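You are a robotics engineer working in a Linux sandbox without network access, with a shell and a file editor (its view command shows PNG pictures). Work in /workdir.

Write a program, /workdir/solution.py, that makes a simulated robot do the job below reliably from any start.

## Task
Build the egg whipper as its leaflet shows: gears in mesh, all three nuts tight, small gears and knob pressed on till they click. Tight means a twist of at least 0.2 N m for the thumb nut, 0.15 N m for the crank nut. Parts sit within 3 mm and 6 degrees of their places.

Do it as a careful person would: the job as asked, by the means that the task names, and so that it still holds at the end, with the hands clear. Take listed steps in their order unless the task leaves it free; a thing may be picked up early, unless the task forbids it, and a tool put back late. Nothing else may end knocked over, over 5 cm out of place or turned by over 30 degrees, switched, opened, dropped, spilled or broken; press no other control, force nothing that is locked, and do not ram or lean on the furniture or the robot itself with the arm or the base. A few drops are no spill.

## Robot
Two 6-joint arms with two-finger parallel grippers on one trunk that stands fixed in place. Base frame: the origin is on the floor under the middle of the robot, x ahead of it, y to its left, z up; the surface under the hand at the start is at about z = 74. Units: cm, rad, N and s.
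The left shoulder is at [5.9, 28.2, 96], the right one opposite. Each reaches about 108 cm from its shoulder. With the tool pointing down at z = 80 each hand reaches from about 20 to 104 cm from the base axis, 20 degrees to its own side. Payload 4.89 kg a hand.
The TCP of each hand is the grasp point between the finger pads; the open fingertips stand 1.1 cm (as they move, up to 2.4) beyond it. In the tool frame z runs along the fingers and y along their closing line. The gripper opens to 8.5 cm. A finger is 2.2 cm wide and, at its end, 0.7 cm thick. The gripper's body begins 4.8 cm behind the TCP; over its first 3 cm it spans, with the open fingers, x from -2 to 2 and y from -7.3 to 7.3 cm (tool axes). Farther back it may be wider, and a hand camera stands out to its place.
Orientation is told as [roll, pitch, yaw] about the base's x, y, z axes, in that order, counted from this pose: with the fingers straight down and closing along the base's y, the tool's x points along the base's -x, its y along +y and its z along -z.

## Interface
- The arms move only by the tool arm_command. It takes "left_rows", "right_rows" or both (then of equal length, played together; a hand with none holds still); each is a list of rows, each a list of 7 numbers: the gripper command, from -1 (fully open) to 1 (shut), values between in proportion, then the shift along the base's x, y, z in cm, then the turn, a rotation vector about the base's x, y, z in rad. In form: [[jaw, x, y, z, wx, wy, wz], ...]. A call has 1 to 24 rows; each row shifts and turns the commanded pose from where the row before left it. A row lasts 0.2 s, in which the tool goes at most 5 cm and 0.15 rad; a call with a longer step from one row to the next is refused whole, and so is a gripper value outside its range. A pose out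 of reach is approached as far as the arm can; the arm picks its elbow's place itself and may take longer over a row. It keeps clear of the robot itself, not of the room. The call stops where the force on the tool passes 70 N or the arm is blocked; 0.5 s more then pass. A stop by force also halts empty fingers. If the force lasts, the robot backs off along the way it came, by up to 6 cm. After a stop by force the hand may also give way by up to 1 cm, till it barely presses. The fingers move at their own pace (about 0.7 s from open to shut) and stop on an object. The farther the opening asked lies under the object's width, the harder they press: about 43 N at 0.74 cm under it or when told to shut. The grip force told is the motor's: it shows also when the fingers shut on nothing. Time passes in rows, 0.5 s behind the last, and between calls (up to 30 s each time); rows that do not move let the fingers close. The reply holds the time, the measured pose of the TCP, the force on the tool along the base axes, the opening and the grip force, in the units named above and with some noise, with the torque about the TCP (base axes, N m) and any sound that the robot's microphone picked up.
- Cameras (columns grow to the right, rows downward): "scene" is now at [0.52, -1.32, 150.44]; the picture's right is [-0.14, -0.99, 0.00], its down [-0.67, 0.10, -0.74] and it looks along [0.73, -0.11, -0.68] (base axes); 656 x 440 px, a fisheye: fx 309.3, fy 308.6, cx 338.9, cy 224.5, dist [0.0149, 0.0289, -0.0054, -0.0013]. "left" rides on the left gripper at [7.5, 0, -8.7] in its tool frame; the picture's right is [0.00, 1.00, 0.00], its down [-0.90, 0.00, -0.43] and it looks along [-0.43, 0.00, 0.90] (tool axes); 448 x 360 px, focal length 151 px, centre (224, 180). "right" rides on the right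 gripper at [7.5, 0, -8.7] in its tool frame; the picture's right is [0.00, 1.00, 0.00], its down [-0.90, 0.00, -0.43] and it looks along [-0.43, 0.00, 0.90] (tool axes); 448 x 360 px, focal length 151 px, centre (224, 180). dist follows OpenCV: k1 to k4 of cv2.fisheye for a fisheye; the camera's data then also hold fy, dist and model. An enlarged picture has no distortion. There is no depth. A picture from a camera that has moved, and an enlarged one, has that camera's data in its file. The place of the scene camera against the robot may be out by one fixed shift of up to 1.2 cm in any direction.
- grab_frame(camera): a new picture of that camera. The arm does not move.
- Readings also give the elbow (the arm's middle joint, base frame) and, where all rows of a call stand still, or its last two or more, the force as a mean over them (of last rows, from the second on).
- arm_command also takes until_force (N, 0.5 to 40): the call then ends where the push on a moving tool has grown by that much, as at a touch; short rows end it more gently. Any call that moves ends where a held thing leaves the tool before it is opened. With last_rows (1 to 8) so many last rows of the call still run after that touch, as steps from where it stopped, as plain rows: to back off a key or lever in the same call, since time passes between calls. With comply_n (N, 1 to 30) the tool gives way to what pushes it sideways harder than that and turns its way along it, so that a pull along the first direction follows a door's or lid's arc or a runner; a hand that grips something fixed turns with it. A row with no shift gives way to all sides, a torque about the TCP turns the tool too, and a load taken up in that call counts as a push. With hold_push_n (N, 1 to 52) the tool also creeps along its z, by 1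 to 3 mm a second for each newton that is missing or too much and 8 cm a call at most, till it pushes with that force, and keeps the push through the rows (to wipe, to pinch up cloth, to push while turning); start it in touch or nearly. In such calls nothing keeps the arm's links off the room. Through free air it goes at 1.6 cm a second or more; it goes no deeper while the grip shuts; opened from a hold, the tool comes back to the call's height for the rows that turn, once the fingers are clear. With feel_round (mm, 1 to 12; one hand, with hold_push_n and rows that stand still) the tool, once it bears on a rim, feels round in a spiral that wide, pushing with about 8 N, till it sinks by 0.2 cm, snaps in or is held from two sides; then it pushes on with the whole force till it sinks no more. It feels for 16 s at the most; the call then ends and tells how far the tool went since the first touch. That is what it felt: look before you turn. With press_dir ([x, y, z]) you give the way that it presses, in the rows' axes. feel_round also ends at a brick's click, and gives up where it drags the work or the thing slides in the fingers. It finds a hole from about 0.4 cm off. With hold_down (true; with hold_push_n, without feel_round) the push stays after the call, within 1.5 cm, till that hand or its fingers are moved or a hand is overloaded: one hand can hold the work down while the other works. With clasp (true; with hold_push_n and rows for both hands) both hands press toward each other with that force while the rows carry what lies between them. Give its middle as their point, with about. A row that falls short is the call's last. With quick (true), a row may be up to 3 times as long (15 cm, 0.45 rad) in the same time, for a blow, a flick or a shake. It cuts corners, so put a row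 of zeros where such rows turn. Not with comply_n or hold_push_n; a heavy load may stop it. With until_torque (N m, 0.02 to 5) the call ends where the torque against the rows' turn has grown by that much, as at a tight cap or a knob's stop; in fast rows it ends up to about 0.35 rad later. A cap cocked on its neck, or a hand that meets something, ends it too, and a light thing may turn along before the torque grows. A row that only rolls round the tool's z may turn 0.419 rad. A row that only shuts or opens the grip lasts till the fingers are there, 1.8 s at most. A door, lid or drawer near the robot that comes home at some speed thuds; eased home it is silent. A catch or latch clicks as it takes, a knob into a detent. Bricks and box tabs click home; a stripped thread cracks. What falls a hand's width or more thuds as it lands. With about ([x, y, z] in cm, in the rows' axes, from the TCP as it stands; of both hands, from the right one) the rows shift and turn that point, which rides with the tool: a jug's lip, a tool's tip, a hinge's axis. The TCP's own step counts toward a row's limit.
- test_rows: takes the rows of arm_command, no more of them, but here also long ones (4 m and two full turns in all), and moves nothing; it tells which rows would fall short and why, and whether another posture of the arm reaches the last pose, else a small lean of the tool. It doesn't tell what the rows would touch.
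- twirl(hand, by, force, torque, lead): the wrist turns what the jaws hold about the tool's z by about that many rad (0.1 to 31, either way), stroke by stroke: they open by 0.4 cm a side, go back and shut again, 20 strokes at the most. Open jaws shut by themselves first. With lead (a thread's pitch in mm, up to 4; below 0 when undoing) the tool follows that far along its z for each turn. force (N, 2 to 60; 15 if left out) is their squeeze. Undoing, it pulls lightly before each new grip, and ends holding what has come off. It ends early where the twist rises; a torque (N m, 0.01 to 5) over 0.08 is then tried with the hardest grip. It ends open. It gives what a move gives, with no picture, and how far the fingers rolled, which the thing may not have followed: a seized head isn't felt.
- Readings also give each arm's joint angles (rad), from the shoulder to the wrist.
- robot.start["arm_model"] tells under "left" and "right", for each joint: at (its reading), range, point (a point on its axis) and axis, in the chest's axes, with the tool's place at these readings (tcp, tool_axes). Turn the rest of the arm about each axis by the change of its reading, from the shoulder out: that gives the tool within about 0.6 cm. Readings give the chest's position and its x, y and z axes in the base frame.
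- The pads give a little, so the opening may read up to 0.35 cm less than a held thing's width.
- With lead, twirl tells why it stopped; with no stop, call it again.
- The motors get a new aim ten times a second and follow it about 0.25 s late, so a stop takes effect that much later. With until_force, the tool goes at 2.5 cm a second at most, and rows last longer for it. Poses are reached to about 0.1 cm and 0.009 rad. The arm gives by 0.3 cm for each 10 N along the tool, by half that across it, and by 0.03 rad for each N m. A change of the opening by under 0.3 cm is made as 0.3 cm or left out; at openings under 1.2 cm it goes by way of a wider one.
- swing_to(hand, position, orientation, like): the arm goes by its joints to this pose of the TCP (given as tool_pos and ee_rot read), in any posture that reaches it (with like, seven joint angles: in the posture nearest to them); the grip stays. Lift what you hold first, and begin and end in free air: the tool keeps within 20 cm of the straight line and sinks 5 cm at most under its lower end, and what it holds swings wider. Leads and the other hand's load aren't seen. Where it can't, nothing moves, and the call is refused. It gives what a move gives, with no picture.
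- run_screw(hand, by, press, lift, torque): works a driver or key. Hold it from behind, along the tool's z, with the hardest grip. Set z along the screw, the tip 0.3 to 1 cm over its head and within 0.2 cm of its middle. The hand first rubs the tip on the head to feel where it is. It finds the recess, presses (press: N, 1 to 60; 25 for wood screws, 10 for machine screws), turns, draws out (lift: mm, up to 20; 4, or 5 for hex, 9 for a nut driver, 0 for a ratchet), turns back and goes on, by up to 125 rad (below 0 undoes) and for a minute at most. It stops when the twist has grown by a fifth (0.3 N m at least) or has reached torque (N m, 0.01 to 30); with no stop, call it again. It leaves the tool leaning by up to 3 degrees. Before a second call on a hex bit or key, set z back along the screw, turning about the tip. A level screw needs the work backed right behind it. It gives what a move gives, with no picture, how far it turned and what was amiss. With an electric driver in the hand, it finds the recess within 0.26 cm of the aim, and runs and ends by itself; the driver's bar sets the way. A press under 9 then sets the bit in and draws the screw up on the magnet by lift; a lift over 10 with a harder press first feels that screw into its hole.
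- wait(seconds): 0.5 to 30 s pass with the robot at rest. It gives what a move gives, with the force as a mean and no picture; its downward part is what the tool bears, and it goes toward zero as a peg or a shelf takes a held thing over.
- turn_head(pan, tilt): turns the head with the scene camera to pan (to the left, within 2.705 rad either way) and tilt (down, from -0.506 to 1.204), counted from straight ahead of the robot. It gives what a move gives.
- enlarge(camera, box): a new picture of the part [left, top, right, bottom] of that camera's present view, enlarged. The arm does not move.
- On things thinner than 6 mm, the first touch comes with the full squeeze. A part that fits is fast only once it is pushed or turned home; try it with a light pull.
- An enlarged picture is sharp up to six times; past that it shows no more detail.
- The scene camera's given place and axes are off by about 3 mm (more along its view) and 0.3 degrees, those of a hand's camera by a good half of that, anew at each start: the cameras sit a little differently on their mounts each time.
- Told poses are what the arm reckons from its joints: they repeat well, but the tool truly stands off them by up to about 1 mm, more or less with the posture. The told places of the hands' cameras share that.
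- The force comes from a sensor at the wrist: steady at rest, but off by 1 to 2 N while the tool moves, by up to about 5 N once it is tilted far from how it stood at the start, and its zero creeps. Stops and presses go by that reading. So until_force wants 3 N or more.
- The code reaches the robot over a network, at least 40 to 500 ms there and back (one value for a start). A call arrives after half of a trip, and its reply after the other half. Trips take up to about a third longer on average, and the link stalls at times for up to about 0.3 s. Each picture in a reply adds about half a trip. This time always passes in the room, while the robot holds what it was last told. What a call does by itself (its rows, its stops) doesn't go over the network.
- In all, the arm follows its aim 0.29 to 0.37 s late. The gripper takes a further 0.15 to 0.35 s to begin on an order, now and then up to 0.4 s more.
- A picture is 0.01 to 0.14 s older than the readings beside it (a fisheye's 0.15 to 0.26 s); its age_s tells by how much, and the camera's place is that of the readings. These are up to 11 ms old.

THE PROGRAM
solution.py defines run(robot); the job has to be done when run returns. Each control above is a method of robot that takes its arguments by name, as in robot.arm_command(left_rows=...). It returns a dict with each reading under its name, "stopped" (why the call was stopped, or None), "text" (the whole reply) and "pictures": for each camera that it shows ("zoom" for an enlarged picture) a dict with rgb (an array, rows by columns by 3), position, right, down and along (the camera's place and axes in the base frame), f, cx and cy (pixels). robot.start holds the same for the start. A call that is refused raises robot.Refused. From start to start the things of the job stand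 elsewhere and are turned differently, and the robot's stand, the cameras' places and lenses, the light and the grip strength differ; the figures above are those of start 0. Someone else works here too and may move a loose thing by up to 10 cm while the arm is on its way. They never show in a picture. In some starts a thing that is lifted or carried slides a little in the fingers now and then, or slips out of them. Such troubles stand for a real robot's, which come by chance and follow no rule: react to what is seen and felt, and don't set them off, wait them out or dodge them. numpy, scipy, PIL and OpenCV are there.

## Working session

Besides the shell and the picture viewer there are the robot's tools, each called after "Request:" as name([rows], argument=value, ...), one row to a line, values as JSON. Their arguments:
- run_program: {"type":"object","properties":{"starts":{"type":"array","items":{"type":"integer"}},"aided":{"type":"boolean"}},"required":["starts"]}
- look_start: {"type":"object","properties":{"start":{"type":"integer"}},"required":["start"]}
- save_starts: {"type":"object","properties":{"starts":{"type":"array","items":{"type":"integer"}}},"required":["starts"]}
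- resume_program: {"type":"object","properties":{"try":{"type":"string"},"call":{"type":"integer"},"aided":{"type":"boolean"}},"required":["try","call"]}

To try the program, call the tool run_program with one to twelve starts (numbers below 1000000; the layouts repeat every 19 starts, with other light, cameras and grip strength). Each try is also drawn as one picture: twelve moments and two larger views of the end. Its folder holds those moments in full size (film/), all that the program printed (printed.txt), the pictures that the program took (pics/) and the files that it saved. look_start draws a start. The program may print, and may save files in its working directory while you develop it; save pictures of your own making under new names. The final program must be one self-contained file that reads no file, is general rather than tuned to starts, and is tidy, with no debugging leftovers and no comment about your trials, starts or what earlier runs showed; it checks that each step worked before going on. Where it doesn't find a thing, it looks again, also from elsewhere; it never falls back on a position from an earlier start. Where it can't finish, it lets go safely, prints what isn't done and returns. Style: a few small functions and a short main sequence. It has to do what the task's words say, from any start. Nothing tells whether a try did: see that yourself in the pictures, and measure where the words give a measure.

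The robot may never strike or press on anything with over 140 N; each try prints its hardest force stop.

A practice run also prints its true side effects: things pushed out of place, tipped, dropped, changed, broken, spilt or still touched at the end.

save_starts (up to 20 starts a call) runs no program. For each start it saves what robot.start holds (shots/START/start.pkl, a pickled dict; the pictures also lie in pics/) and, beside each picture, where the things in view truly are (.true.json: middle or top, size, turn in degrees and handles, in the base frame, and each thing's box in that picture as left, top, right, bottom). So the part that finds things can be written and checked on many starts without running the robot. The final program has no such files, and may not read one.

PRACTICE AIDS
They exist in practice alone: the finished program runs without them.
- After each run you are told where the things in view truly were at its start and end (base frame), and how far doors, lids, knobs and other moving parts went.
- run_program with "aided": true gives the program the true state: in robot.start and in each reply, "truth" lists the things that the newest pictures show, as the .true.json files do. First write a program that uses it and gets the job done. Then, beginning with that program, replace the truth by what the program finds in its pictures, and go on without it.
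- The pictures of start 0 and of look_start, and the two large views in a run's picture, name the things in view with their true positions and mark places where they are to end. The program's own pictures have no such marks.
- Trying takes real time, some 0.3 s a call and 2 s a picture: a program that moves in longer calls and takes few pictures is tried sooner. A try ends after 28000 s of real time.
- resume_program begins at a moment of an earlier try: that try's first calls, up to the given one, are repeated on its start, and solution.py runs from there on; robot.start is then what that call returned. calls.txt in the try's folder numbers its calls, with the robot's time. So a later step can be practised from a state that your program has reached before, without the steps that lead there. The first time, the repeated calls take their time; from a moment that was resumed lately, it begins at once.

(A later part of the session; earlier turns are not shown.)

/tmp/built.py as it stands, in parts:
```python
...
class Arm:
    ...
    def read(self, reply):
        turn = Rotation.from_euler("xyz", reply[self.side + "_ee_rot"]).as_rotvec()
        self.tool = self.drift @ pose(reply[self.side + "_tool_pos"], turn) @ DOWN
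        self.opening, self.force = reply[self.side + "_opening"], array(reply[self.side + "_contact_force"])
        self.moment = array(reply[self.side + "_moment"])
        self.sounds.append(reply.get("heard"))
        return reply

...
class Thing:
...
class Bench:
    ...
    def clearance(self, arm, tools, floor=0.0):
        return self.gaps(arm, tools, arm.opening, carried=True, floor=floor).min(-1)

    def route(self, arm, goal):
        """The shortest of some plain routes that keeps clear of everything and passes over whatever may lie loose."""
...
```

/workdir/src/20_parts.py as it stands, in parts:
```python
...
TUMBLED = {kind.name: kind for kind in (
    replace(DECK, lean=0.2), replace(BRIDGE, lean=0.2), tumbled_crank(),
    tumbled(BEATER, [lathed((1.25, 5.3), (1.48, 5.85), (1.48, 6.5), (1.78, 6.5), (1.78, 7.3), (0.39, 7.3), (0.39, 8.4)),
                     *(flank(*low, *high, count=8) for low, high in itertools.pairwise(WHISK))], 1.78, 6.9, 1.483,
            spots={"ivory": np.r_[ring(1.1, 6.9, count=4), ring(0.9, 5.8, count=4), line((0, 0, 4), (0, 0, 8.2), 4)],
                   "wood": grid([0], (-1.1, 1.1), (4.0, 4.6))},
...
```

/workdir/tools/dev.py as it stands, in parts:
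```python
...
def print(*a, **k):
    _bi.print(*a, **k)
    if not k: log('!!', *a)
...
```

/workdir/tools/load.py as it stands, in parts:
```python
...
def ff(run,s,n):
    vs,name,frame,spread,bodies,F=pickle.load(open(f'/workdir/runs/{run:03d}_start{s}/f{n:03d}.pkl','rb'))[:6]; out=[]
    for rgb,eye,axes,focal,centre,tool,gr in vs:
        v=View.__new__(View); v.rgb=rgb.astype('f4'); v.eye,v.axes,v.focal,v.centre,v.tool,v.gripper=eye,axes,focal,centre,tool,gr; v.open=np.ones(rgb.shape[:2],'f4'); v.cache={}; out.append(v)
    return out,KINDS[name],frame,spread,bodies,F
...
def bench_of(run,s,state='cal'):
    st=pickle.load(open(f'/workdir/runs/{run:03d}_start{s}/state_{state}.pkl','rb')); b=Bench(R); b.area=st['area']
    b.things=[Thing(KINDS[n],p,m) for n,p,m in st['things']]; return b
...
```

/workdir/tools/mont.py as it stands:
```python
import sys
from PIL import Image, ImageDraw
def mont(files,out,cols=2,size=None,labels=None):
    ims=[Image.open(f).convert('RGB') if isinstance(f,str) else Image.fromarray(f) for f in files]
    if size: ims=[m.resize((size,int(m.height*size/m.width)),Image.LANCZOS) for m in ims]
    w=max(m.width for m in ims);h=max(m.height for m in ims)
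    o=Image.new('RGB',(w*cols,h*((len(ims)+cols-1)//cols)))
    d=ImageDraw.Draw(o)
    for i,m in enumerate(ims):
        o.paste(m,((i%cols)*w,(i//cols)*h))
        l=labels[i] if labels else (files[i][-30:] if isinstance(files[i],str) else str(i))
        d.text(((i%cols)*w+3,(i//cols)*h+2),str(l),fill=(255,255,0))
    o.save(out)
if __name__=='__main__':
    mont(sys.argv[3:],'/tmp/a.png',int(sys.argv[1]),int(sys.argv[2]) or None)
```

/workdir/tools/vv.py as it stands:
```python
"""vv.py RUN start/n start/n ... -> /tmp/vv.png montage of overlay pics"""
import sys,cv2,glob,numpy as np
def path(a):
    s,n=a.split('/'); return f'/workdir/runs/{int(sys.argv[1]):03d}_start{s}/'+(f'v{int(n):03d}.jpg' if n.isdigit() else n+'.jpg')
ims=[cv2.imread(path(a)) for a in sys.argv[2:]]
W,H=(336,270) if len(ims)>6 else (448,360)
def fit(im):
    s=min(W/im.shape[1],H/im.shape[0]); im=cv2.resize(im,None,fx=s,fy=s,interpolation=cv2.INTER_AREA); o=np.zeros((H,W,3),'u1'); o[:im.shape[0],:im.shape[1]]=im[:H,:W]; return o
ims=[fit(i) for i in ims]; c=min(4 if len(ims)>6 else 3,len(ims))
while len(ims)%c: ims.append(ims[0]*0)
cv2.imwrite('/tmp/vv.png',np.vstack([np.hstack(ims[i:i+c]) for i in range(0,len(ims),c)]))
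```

View /workdir/runs/034_start95/v131.jpg

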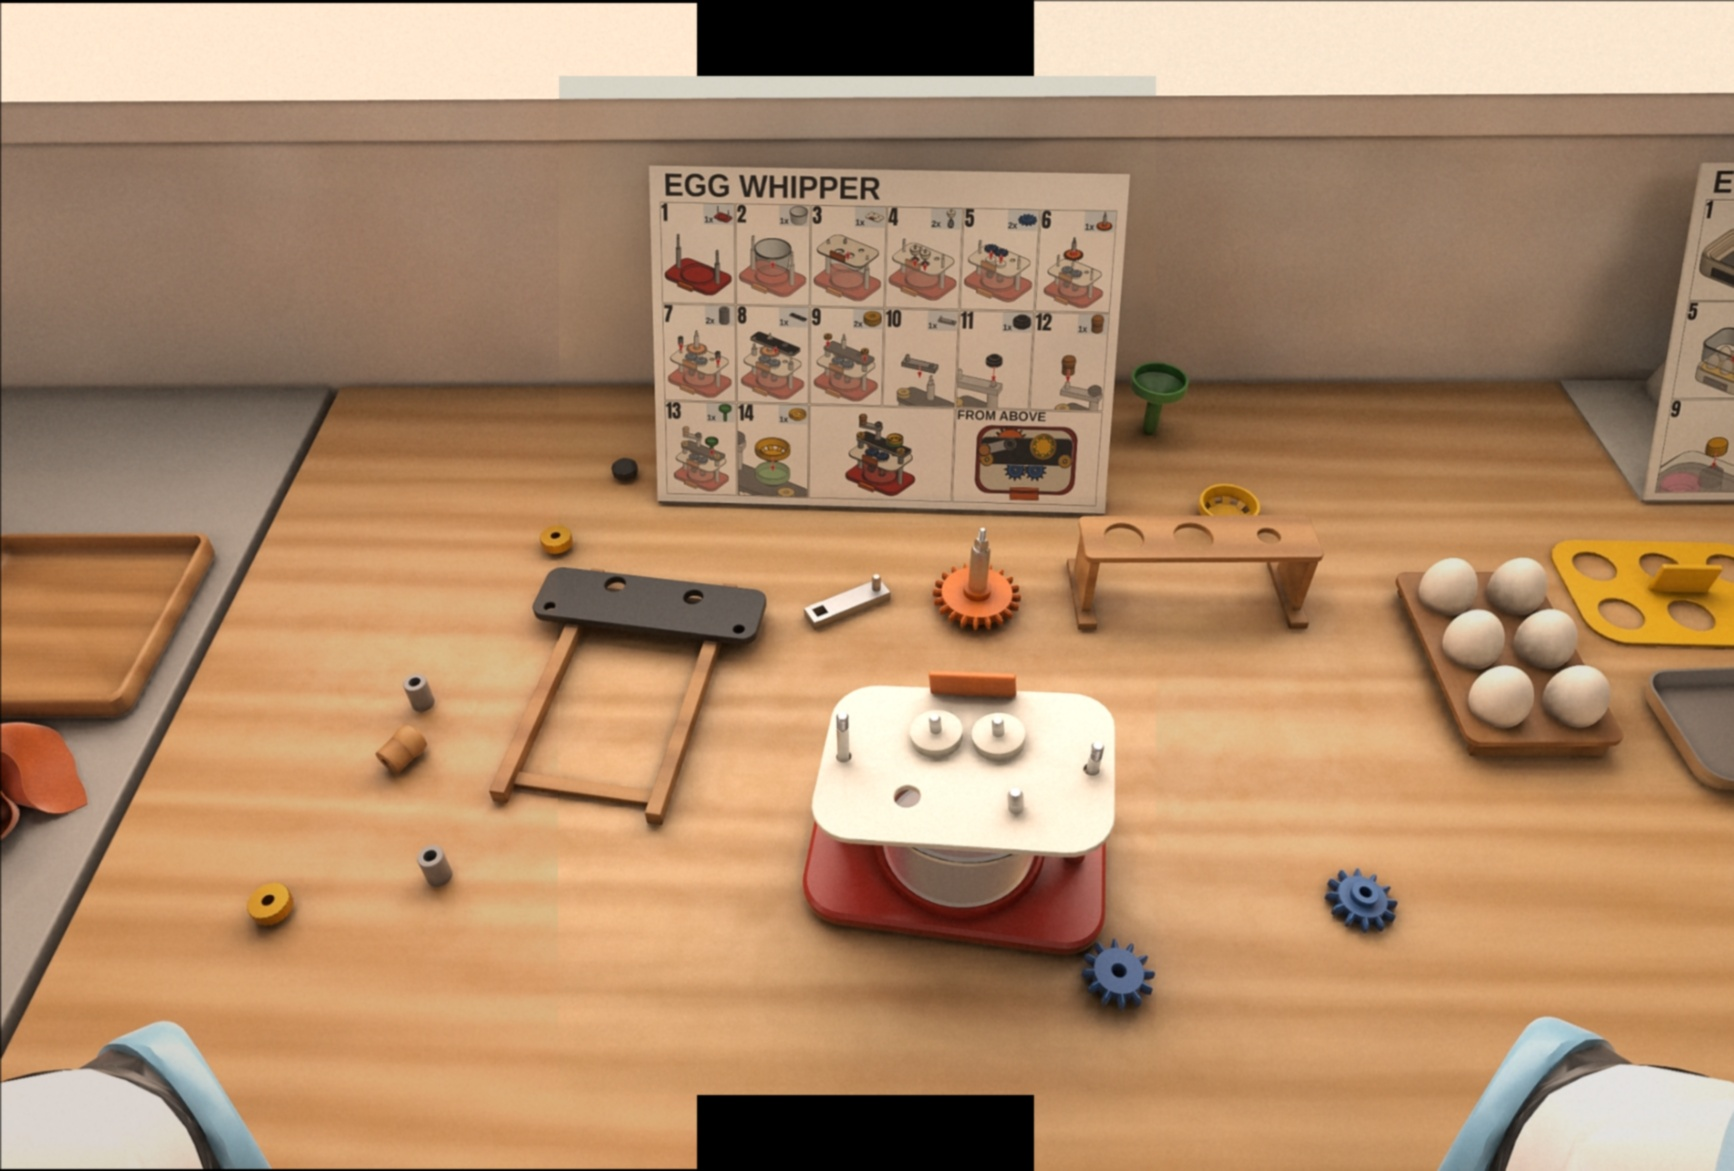

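```bash
cd /workdir && awk '/step 4 small gear call 115/,/step 4 small gear call 185/' runs/034_start95/log.txt | grep -v "fit small gear n=[12] sup=0.[0-6]" | sed -E 's/ d=\[[^]]*\]//; s/ +/ /g' | cut -c1-170 | head -50; python3 - <<'E'
import re
t=open('/workdir/runs/034_start95/full.txt').read()
for m in re.finditer(r'#(\d+) (\w+) time: ([\d.]+).*?right_tool_pos: (\[.*?\])\nright_ee_rot: (\[.*?\])\nright_contact_force: (\[.*?\])\nright_moment: (\[.*?\])',t,re.S):
    if 155<=int(m[1])<=190: print(*m.groups())
E
```

```text
-- step 4 small gear call 115
 v061 fit small gear n=1 sup=1.00 at [ 38.412 -26.948 74.054] tilt=[-0. 0.] dyaw=0.009
 pick right small gear [ 38.412 -26.948 74.054] tilt 0
 v062 fit small gear n=2 sup=0.83 at [ 38.411 -26.943 74.035] tilt=[-0.001 -0. ] dyaw=-0.001
 v063 fit small gear n=1 sup=0.84 at [ 38.455 -26.946 74.017] tilt=[-0.001 -0.001] dyaw=0.011
 held open=1.71
 #126 r223 arm_c {} z=92.35 F=[-1.2 0.1 0.5] M=[-0.01 -0.19 0.01] open=0.00 stopped in row 11 (right hand): the held thing left the tool; the commanded pose is now the me
!! Trouble: the right arm stopped: stopped in row 11 (right hand): the held thing left the tool; the commanded pose is now the measured one.
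 #127 r224 wait {'seconds': 0.5} z=92.32 F=[-1.1 -0.3 0.6] M=[ 0.03 -0.18 0.01] open=0.00 
 #128 r225 wait {'seconds': 0.5} z=92.33 F=[-1.1 -0.2 0.6] M=[ 0.02 -0.17 0. ] open=0.00 
-- step 4 small gear call 130
 v072 fit small gear n=2 sup=0.79 at [60.303 -9.492 75.755] tilt=[-0.338 -0.078] dyaw=0.059
 v073 fit small gear n=1 sup=0.85 at [60.303 -9.492 75.759] tilt=[-0.338 -0.078] dyaw=0.000
 v074 fit small gear n=1 sup=0.79 at [60.301 -9.491 75.751] tilt=[-0.338 -0.077] dyaw=-0.000
 v078 overview
 pick right small gear [60.303 -9.492 75.755] tilt 0
 v079 fit small gear n=2 sup=0.85 at [60.304 -9.492 75.763] tilt=[-0.338 -0.078] dyaw=0.001
 v080 fit small gear n=1 sup=0.88 at [60.322 -9.473 75.789] tilt=[-0.338 -0.077] dyaw=0.005
 held open=4.77
 v081 fit small gear n=1 sup=0.89 at [60.306 -9.51 78.784] tilt=[-0.34 -0.077] dyaw=0.000
 v082 fit small gear n=1 sup=0.70 at [ 37.044 -17.006 77.768] tilt=[-0.338 -0.082] dyaw=-0.000
 v083 fit small gear n=1 sup=0.75 at [ 36.899 -17.011 77.584] tilt=[-0.334 -0.085] dyaw=0.013
 v085 fit small gear n=1 sup=0.84 at [ 37.095 -17.023 77.922] tilt=[-0.159 -0.071] dyaw=-0.009
 #158 r292 arm_c {'until_force': 5.0} z=76.19 F=[-1.1 -0.7 1.1] M=[ 0.13 -0.18 0.02] open=4.77 stopped in row 12 (right hand): FORCE 
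 set down at [ 37.079 -17.037 75.6 ] axis [ 0. -0. -1.]
 v086 fit small gear n=1 sup=0.82 at [ 36.931 -17.129 75.65 ] tilt=[-0. -0.] dyaw=0.016
 v087 fit small gear n=1 sup=0.82 at [ 36.936 -17.121 75.656] tilt=[-0. -0.] dyaw=-0.000
 v089 fit small gear n=2 sup=0.80 at [ 36.931 -17.132 75.64 ] tilt=[-0. -0.] dyaw=0.000
 v090 fit small gear n=1 sup=0.82 at [ 36.931 -17.13 75.655] tilt=[-0. -0.] dyaw=0.000
 v091 fit small gear n=1 sup=0.81 at [ 36.934 -17.135 75.635] tilt=[-0. -0.] dyaw=0.000
 v092 fit small gear n=2 sup=0.81 at [ 36.941 -17.134 75.643] tilt=[-0. -0.] dyaw=0.005
 v093 fit small gear n=1 sup=0.82 at [ 36.936 -17.121 75.663] tilt=[-0. -0.] dyaw=-0.003
 v094 fit small gear n=1 sup=0.81 at [ 36.947 -17.138 75.637] tilt=[-0. -0.] dyaw=0.000
 v098 fit small gear n=2 sup=0.81 at [ 36.932 -17.131 75.635] tilt=[-0.003 -0.005] dyaw=-0.000
 v099 fit small gear n=1 sup=0.82 at [ 36.932 -17.128 75.649] tilt=[-0.003 -0.005] dyaw=0.000
 v100 fit small gear n=1 sup=0.80 at [ 36.935 -17.135 75.634] tilt=[-0.003 -0.005] dyaw=0.000
 v101 fit small gear n=2 sup=0.82 at [ 36.942 -17.133 75.638] tilt=[-0.006 -0.003] dyaw=0.004
 v102 fit small gear n=1 sup=0.82 at [ 36.938 -17.12 75.661] tilt=[-0.006 -0.003] dyaw=-0.003
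 v103 fit small gear n=1 sup=0.80 at [ 36.946 -17.137 75.637] tilt=[-0.006 -0.003] dyaw=0.000
 v107 overview
 pick right small gear [ 36.931 -17.132 75.64 ] tilt 49
 v108 fit small gear n=2 sup=0.73 at [ 36.927 -17.135 75.589] tilt=[-0. -0.] dyaw=-0.001
 v109 fit small gear n=1 sup=0.77 at [ 36.926 -17.182 75.572] tilt=[ 0. -0.001] dyaw=0.000
 #181 r322 arm_c {'until_force': 5.0} z=77.68 F=[ 0.6 -2.7 3.5] M=[ 0. -0.08 -0.01] open=6.12 stopped in row 10 (right hand): FORCE 
 #182 r323 arm_c {'until_force': 5.0} z=77.68 F=[ 0.9 -2.3 2.9] M=[-0.01 -0.1 -0.05] open=6.12 stopped in row 3 (right hand): FORCE 
!! Trouble: the fingers met something beside the small gear.
 #184 r324 wait {'seconds': 0.5} z=81.75 F=[ 1.6 -2.5 1.4] M=[0.06 0.03 0.01] open=6.12 
 #185 r325 wait {'seconds': 0.5} z=81.75 F=[ 1.3 -2.7 1.2] M=[ 0.09 0.01 -0.04] open=6.12 
-- step 4 small gear call 185
155 arm_command 270.7 [36.79, -17.02, 78.4] [0.002, 0.0, 3.079] [-0.6, 0.0, 0.4] [0.02, -0.1, 0.01]
157 arm_command 272.1 [36.92, -17.02, 77.89] [0.002, 0.0, 3.07] [-0.8, -0.7, 0.2] [0.11, -0.13, 0.01]
158 arm_command 275.1 [36.91, -17.03, 76.19] [0.002, 0.0, 3.07] [-1.1, -0.7, 1.1] [0.13, -0.18, 0.02]
159 arm_command 276.5 [36.92, -17.02, 76.19] [0.002, 0.0, 3.07] [-1.4, -0.7, 0.6]
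right_mean force: [-1.3, -0.61, 0.75] [0.11, -0.2, 0.02]
160 arm_command 277.7 [36.85, -17.05, 79.17] [0.002, 0.0, 3.07] [-1.0, -0.3, -0.3] [0.06, -0.14, -0.03]
161 arm_command 282.0 [37.1, -9.54, 86.78] [-0.003, -0.003, 1.527] [-0.7, 0.1, 0.3] [0.0, -0.1, 0.01]
166 arm_command 284.9 [29.23, -17.57, 86.78] [-0.003, 0.002, 1.527] [-1.4, -0.6, 0.5] [0.1, -0.18, -0.01]
170 arm_command 290.0 [37.96, -52.97, 112.06] [0.003, 0.0, -0.003] [-1.5, 0.7, 0.3] [-0.09, -0.19, 0.0]
171 turn_head 291.1 [37.97, -52.93, 112.05] [0.002, 0.004, -0.003] [-1.2, 0.4, 0.3] [-0.04, -0.17, 0.01]
178 arm_command 299.9 [37.74, -18.72, 81.5] [0.007, -0.852, 2.066] [1.2, -2.7, 2.1] [0.0, -0.06, -0.03]
180 arm_command 301.3 [37.76, -18.6, 80.5] [0.005, -0.848, 2.056] [1.0, -1.9, 2.3] [-0.06, -0.08, 0.0]
181 arm_command 303.9 [37.74, -18.57, 77.68] [0.002, -0.848, 2.057] [0.6, -2.7, 3.5] [0.0, -0.08, -0.01]
182 arm_command 305.0 [37.74, -18.58, 77.68] [0.002, -0.848, 2.057] [0.9, -2.3, 2.9] [-0.01, -0.1, -0.05]
183 arm_command 306.4 [37.74, -18.59, 81.7] [0.005, -0.849, 2.054] [1.5, -2.5, 1.7] [0.04, 0.01, -0.01]
184 wait 307.5 [37.76, -18.59, 81.75] [0.005, -0.849, 2.054] [1.6, -2.5, 1.4]
right_mean force: [1.52, -2.56, 1.4] [0.06, 0.03, 0.01]
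185 wait 308.7 [37.76, -18.59, 81.75] [0.005, -0.849, 2.054] [1.3, -2.7, 1.2]
right_mean force: [1.51, -2.58, 1.4] [0.09, 0.01, -0.04]
186 arm_command 312.6 [40.57, -10.65, 90.36] [-0.002, 0.002, 1.024] [-0.7, -1.1, 0.1] [0.16, -0.13, 0.0]
```

```bash
cd /workdir && python3 - <<'E'
import cv2,numpy as np
ims=[cv2.imread(f'runs/034_start95/v{n:03d}.jpg')[600:1100,750:1400] for n in (78,107,131,154,178,202)]
cv2.imwrite('/tmp/vv.png',cv2.resize(np.vstack([np.hstack(ims[:3]),np.hstack(ims[3:])]),None,fx=.7,fy=.7,interpolation=cv2.INTER_AREA))
E
```

```text
(no output)
```

View /tmp/vv.png

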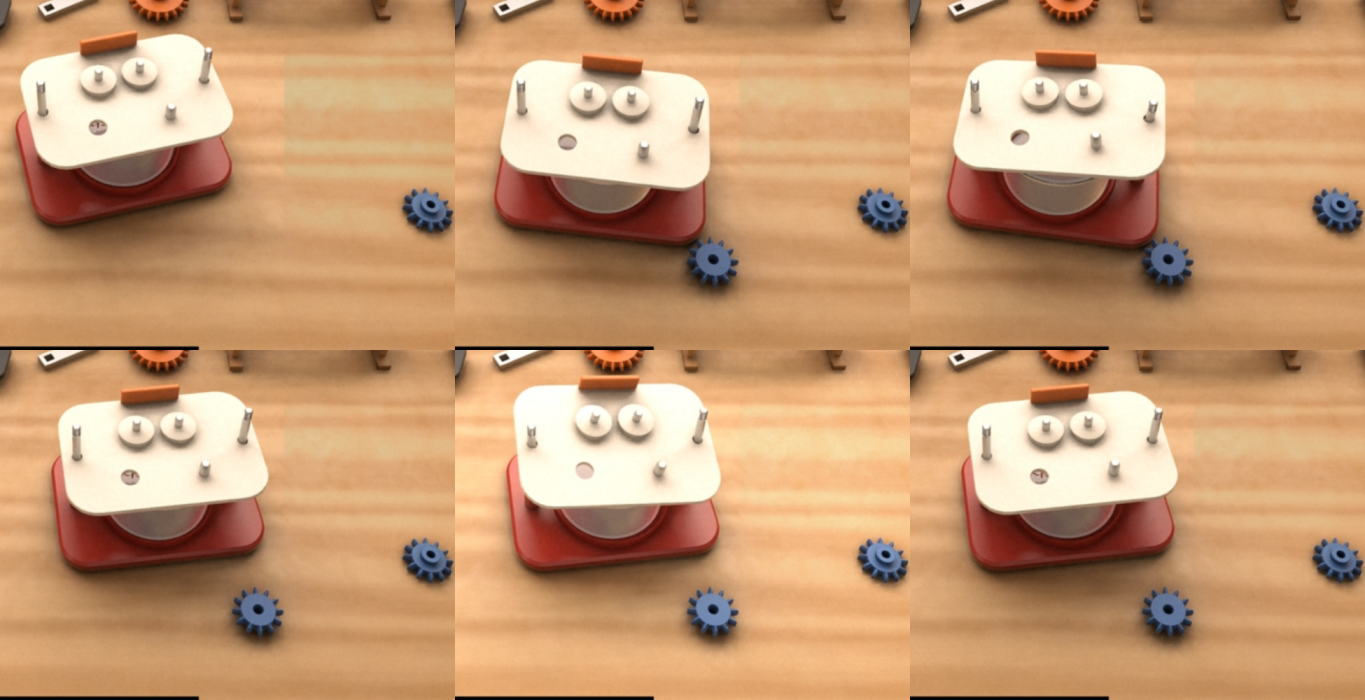

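```bash
cd /workdir && sed -n 145,158p runs/034_start95/calls.txt | cut -c1-200; python3 - <<'E'
import re
t=open('/workdir/runs/034_start95/full.txt').read()
for m in re.finditer(r'#(\d+) (\w+) time: ([\d.]+).*?right_tool_pos: (\[.*?\])\nright_ee_rot: (\[.*?\])\nright_contact_force: (\[.*?\])',t,re.S):
    if 140<=int(m[1])<=156: print(*m.groups())
E
cat > /tmp/r95.py <<'E'
exec(open('/workdir/tools/load.py').read())
b=bench_of(34,95,'s03'); a=b.arms[1]
g=Thing(TUMBLED['small gear'],ff(34,95,81)[5]); b.things.append(g)
vs=ff(34,95,81)[0]; a.tool=a.aim=vs[0].tool; a.opening=4.77; a.load=g; a.hold=inv(a.tool)@g.pose
goal=ff(34,95,82)[0][0].tool
print('ends',b.clearance(a,array([a.aim,goal])))
P=b.route(a,goal)
print(np.c_[P[:,:3,3],b.clearance(a,P)])
E
OMP_NUM_THREADS=1 python3 /tmp/r95.py
```

```text
145 230.4 s enlarge
146 250.6 s arm_command
147 252.2 s arm_command
148 252.4 s enlarge
149 253.5 s arm_command
150 256.6 s arm_command
151 258.7 s arm_command
152 258.9 s enlarge
153 260.8 s arm_command
154 260.9 s enlarge
155 270.7 s arm_command
156 270.8 s enlarge
157 272.1 s arm_command
158 275.1 s arm_command
146 arm_command 250.6 [58.34, -12.83, 89.04] [0.003, 0.009, 2.883] [-0.9, 0.1, 0.3]
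147 arm_command 252.2 [60.1, -9.5, 81.57] [0.004, 0.007, 3.087] [-1.1, -0.1, 0.1]
149 arm_command 253.5 [60.11, -9.49, 80.45] [-0.003, -0.001, 3.081] [-1.1, 0.0, 0.6]
150 arm_command 256.6 [60.08, -9.5, 76.44] [-0.003, -0.001, 3.079] [-1.2, 0.4, 1.0]
151 arm_command 258.7 [60.08, -9.49, 76.44] [-0.003, -0.001, 3.079] [-0.9, 0.5, 0.8]
153 arm_command 260.8 [60.06, -9.51, 79.4] [-0.003, -0.001, 3.079] [-0.9, -0.1, -0.2]
155 arm_command 270.7 [36.79, -17.02, 78.4] [0.002, 0.0, 3.079] [-0.6, 0.0, 0.4]
ends [0.701 2.006]
[[ 60.193  -9.559  82.922   0.096]
 [ 60.193  -9.559  86.461   1.428]
 [ 60.193  -9.559  90.      3.414]
 [ 56.87  -10.629  90.      2.54 ]
 [ 53.546 -11.698  90.      0.216]
 [ 50.222 -12.768  90.     -0.534]
 [ 46.899 -13.838  90.      2.374]
 [ 43.575 -14.908  90.      4.029]
 [ 40.252 -15.977  90.      5.296]
 [ 36.928 -17.047  90.      7.887]
 [ 36.928 -17.047  86.122   6.498]
 [ 36.928 -17.047  82.245   5.883]
 [ 36.928 -17.047  78.367   2.006]]
```

```bash
cd /workdir && awk '/step 6 large gear call 175/,0' runs/034_start98/log.txt | grep -v " wait " | sed -E 's/ d=\[[^]]*\]//; s/ dyaw.*//; s/ +/ /g; s/\[ /[/g; s/(\.[0-9]{2})[0-9]/\1/g; s/ M=\[[^]]*\]//; s/ fit large gear//' | grep -v "^ v[0-9]* n=[12] sup=0.[0-6]" | cut -c1-120 | awk 'NR<=50'
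```

```text
-- step 6 large gear call 175
 v091 overview
 v109 n=1 sup=0.71 at [78.93 -6.09 78.25] tilt=[-0.26 -0.84]
 v112 n=1 sup=0.74 at [78.95 -6.10 78.22] tilt=[-0.26 -0.84]
 v115 n=1 sup=0.74 at [78.90 -6.07 78.27] tilt=[-0.26 -0.85]
 v117 overview
 pick left large gear [78.91 -6.07 78.27] tilt 32
 #218 r359 arm_c {'until_force': 5.0} z=79.59 F=[-0.6 0.2 0.3] open=3.04 stopped in row 5 (left hand): FORCE 
 #219 r359 arm_c {'until_force': 5.0} z=79.60 F=[-0.7 0.3 0.6] open=3.04 stopped in row 3 (left hand): FORCE 
!! Trouble: the fingers met something beside the large gear.
-- step 6 large gear call 222
 v133 n=1 sup=0.74 at [79.36 -4.58 78.29 ] tilt=[-0.23 -0.86]
 v134 overview
 pick right large gear [79.37 -4.57 78.28] tilt 32
 #244 r399 arm_c {'until_force': 5.0} z=80.25 F=[-0.6 -1.6 1.2] open=3.00 stopped in row 3 (right hand): FORCE 
 #245 r400 arm_c {'until_force': 5.0} z=79.85 F=[-0.9 -2.2 0.8] open=3.00 stopped in row 3 (right hand): FORCE 
!! Trouble: the fingers met something beside the large gear.
-- step 6 large gear call 248
 v148 overview
 pick right large gear [80.40 -2.68 78.07] tilt 17
 #267 r430 arm_c {'until_force': 5.0} z=79.48 F=[-0.5 -1.6 1.7] open=3.00 stopped in row 5 (right hand): FORCE 
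 #268 r431 arm_c {'until_force': 5.0} z=79.47 F=[-0.4 -1.7 1.4] open=3.00 stopped in row 3 (right hand): FORCE 
!! Trouble: the fingers met something beside the large gear.
-- step 6 large gear call 271
 v171 overview
 pick right large gear [80.50 -1.61 78.11] tilt 0
 held open=1.58
 #301 r475 arm_c {'until_force': 5.0} z=77.28 F=[0.1 0.2 1.9] open=1.58 stopped in row 7 (right hand): FORCE 
 #302 r476 arm_c {'until_force': 5.0} z=77.28 F=[0.1 -0.1 2.9] open=1.58 stopped in row 3 (right hand): FORCE 
 set down at [49.46 -13.50 78.01 ] axis [-0.32 -0.84 -0.41]
 v206 n=1 sup=0.77 at [49.66 -13.57 78.03 ] tilt=[-0.33 -0.82 ]
 v209 n=1 sup=0.78 at [49.68 -13.58 78.02] tilt=[-0.34 -0.82 ]
 v212 n=1 sup=0.78 at [49.62 -13.61 78.09] tilt=[-0.33 -0.82]
 v213 overview
 pick right large gear [49.65 -13.56 78.03] tilt 61
 held open=1.55
!! Trouble: the large gear has shifted in the fingers.
 v228 overview
-- step 6 large gear call 351
 v240 n=1 sup=0.72 at [50.45 -13.75 78.13 ] tilt=[-0.29 -0.83]
 v265 n=1 sup=0.72 at [50.33 -13.90 78.10] tilt=[-0.31 -0.87 ]
 v267 overview
 pick right large gear [50.33 -13.92 78.12] tilt 61
 held open=1.55
!! Trouble: the large gear has shifted in the fingers.
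 v282 overview
 #401 r607 arm_c {'until_force': 5.0} z=79.49 F=[-1.1 3.2 3.6] open=1.55 stopped in row 11 (right hand): FORCE 
 set down at [48.99 -14.49 74. ] axis [0. 0. 1.]
!! Not done: the large gear is not mounted, the sleeve is not mounted, the sleeve is not mounted, the bridge is not moun
END cpu 97 real 610
```

```bash
cd /workdir && awk '/step 6 large gear call 175/,0' runs/034_start98/log.txt | grep -A4 "pick \|held" | grep -v " wait \|--" | sed -E 's/ +/ /g; s/\[ /[/g; s/(\.[0-9]{2})[0-9]/\1/g; s/ M=\[[^]]*\]//; s/ fit large gear//' | grep " v[0-9]" | cut -c1-130 | head -24; python3 tools/vv.py 34 98/115 98/118 98/135 98/149 98/172 98/173 98/214 98/215 98/216 98/268 98/269 98/283
```

```text
 v118 n=2 sup=0.29 at [78.91 -6.08 78.27] d=[0.00 -0.01 0.00] tilt=[-0.26 -0.85] dyaw=-0.00
 v119 n=1 sup=0.50 at [78.97 -6.19 78.26] d=[0.06 -0.11 -0.00] tilt=[-0.24 -0.85] dyaw=0.03
 v135 n=2 sup=0.36 at [79.39 -4.55 78.29] d=[0.02 0.01 0.00] tilt=[-0.24 -0.86] dyaw=-0.00
 v136 n=1 sup=0.59 at [79.66 -4.19 78.31] d=[0.29 0.37 0.03] tilt=[-0.31 -0.83] dyaw=-0.08
 v149 n=2 sup=0.32 at [80.35 -2.67 78.07 ] d=[-0.05 0.01 -0.00] tilt=[-0.28 -0.86] dyaw=0.00
 v150 n=1 sup=0.59 at [80.48 -2.33 78.12] d=[0.07 0.34 0.05] tilt=[-0.29 -0.86 ] dyaw=-0.00
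 v172 n=2 sup=0.56 at [80.49 -1.57 78.11] d=[-0.01 0.03 -0.00] tilt=[-0.32 -0.84] dyaw=0.00
 v173 n=1 sup=0.56 at [80.52 -1.52 78.06] d=[0.02 0.08 -0.04] tilt=[-0.33 -0.84] dyaw=-0.00
 v174 n=1 sup=0.44 at [80.49 -1.55 78.16] d=[-0.00 0.02 0.01 ] tilt=[-0.33 -0.84] dyaw=-0.01
 v175 n=1 sup=0.61 at [80.45 -1.67 78.78] d=[0.12 0.02 -0.60] tilt=[-0.34 -0.84] dyaw=-0.01
 v178 n=1 sup=0.26 at [80.38 -1.73 81.77] d=[0.00 -0.00 0.00] tilt=[-0.34 -0.84] dyaw=0.00
 v179 n=1 sup=0.54 at [80.45 -1.57 81.71] d=[-0.16 -0.01 0.06] tilt=[-0.33 -0.84] dyaw=0.01
 v180 n=1 sup=0.41 at [80.50 -1.66 81.92] d=[-0.11 -0.09 -0.14] tilt=[-0.33 -0.85] dyaw=0.00
 v181 n=1 sup=0.53 at [80.28 -2.11 80.97] d=[0.39 -0.04 0.79] tilt=[-0.26 -0.68 ] dyaw=0.01
 v214 n=2 sup=0.39 at [49.72 -13.40 78.05] d=[0.06 0.16 0.02] tilt=[-0.32 -0.82] dyaw=0.01
 v215 n=1 sup=0.66 at [50.05 -13.46 78.04] d=[0.40 0.1 0.01] tilt=[-0.35 -0.81] dyaw=-0.01
 v216 n=1 sup=0.26 at [50.03 -13.41 78.08] d=[-0.00 -0.02 -0. ] tilt=[-0.36 -0.80] dyaw=-0.00
 v217 n=1 sup=0.50 at [50.33 -12.84 78.12] d=[0.34 0.02 0.54] tilt=[-0.35 -0.81] dyaw=-0.00
 v220 n=1 sup=0.51 at [50.31 -12.83 81.06] d=[0.00 0.00 0.00] tilt=[-0.34 -0.81] dyaw=0.00
 v221 n=1 sup=0.50 at [50.31 -12.85 81.10] d=[0.03 0.01 -0.03] tilt=[-0.34 -0.81] dyaw=0.00
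 v222 n=1 sup=0.52 at [50.26 -12.75 80.80] d=[-0.19 -0.07 0.17] tilt=[-0.34 -0.83] dyaw=0.02
 v223 n=1 sup=0.40 at [50.48 -12.59 80.25 ] d=[-0.57 0.06 0.65] tilt=[-0.26 -0.65] dyaw=0.01
 v268 n=2 sup=0.57 at [50.34 -13.89 78.14] d=[0.01 0.02 0.01] tilt=[-0.29 -0.87] dyaw=0.00
 v269 n=1 sup=0.48 at [50.35 -13.93 78.13] d=[0.02 -0.01 0.00] tilt=[-0.24 -0.88] dyaw=0.05
```

View /tmp/vv.png

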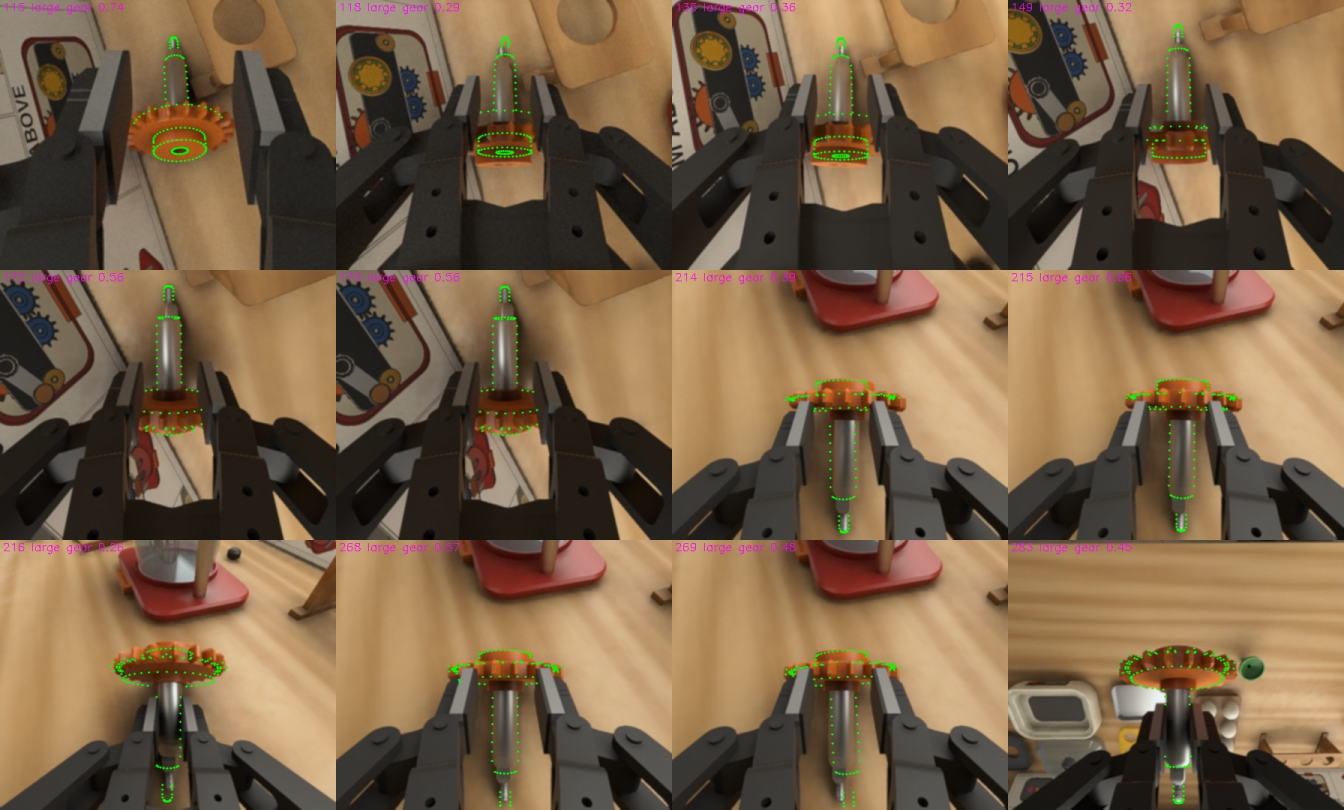

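```bash
cd /workdir && awk '/step 10 thumb nut call 295/,0' runs/034_start97/log.txt | grep -v " wait " | sed -E 's/ d=\[[^]]*\]//; s/ dyaw.*//; s/ +/ /g; s/\[ /[/g; s/(\.[0-9]{2})[0-9]/\1/g; s/ M=\[[^]]*\]//; s/ fit thumb nut//' | awk '/^ v[0-9]* n=/{last=$0; next} {if(last)print last; last=""; print}' | cut -c1-120 | grep -v "twirl\|fit base\|fit bridge" | head -60
```

```text
-- step 10 thumb nut call 295
 v152 n=1 sup=1.00 at [91.39 40.06 73.95] tilt=[0.00 0. ]
 pick left thumb nut [91.38 40.06 73.96] tilt 0
 v154 n=1 sup=0.99 at [91.36 40.04 74.05] tilt=[0.00 0.00]
 held open=2.73
 v161 n=1 sup=1.00 at [67.48 -6.20 89.38] tilt=[0.00 0.00]
 lined [0.05 0.03] [-1.59 6.30 -1.04]
 #340 r511 arm_c {'until_force': 6.0} z=90.82 F=[-0.6 0.2 0.9] open=2.73 stopped in row 7 (left hand): FORCE 
 left [-0.04 -0.01 0.81] True
 v162 n=1 sup=0.99 at [67.40 -6.27 87.20] tilt=[-0.00 -0.00]
== s10 done: call 352 t=659.1 real=723
-- step 11 thumb nut call 352
 v163 overview
 v193 n=1 sup=0.39 at [77.95 11.35 74.57] tilt=[0.09 -0.99]
 v194 overview
!! Trouble: the thumb nut cannot be gripped where it lies.
-- step 11 thumb nut call 380
 v230 n=1 sup=0.79 at [80.49 9.65 75.41] tilt=[-0.08 0.96]
 v231 overview
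 pick left thumb nut [79.94 11.33 74.50] tilt 17
 v233 n=1 sup=0.21 at [79.90 11.33 74.50] tilt=[0.07 -0.95]
!! Trouble: the thumb nut has moved.
-- step 11 thumb nut call 405
 v275 n=1 sup=0.72 at [79.73 11.60 75.21] tilt=[0.09 -0.99]
 v276 overview
 pick left thumb nut [79.73 11.60 75.20] tilt 39
 v278 n=1 sup=0.64 at [79.70 11.36 75.20] tilt=[0.09 -0.99]
 #431 r828 arm_c {'until_force': 5.0} z=77.21 F=[0.7 0.9 -0.7] open=4.11 stopped in row 9 (left hand): FORCE 
 #432 r829 arm_c {'until_force': 5.0} z=77.15 F=[0.5 0.4 -0.5] open=4.11 stopped in row 2 (left hand): FORCE 
!! Trouble: the fingers met something beside the thumb nut.
-- step 11 thumb nut call 435
 v338 n=1 sup=0.55 at [81.91 15.47 74.01] tilt=[-0.86 -0.08 ]
 v339 overview
 v427 n=1 sup=0.67 at [69.00 10.60 74.40] tilt=[0.07 -0.99]
 v428 overview
!! Trouble: the thumb nut cannot be gripped where it lies.
-- step 11 thumb nut call 504
 v456 n=1 sup=0.48 at [67.81 8.63 74.99] tilt=[-0.08 0.99]
 v457 overview
 pick left thumb nut [66.38 10.48 75.35] tilt 0
 v459 n=1 sup=0.21 at [66.26 10.27 75.38] tilt=[0.06 -0.99]
!! Trouble: the thumb nut has moved.
-- step 11 thumb nut call 525
 v529 n=1 sup=0.82 at [78.43 11.32 74.50] tilt=[0.1 -0.93]
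 v530 overview
 v558 n=1 sup=0.58 at [75.13 9.27 75.31] tilt=[-0.09 0.98]
 v559 overview
 pick left thumb nut [75.28 11.18 75.39] tilt 49
 v561 n=1 sup=0.62 at [75.26 10.91 75.37] tilt=[0.08 -0.99]
 #577 r1016 arm_c {'until_force': 5.0} z=76.91 F=[0.3 0.4 -0.8] open=4.11 stopped in row 9 (left hand): FORCE 
 #578 r1016 arm_c {'until_force': 5.0} z=76.86 F=[0.2 0.8 -0.7] open=4.11 stopped in row 1 (left hand): FORCE 
!! Trouble: the fingers met something beside the thumb nut.
!! Not done: the thumb nut is not mounted, the crank is not mounted, the crank nut is not mounted, the knob is not mount
END cpu 116 real 1020
```

```bash
cd /workdir && python3 tools/vv.py 34 97/163 97/164 97/170 97/180 97/193 97/230 97/233 97/275 97/278 97/338 97/529 97/561; python3 - <<'E'
import cv2,numpy as np
a=cv2.imread('/tmp/vv.png'); b=cv2.imread('/workdir/runs/034_start97/v163.jpg')[300:950,200:1544]
cv2.imwrite('/tmp/vv.png',np.vstack([a,b]))
E
```

```text
(no output)
```

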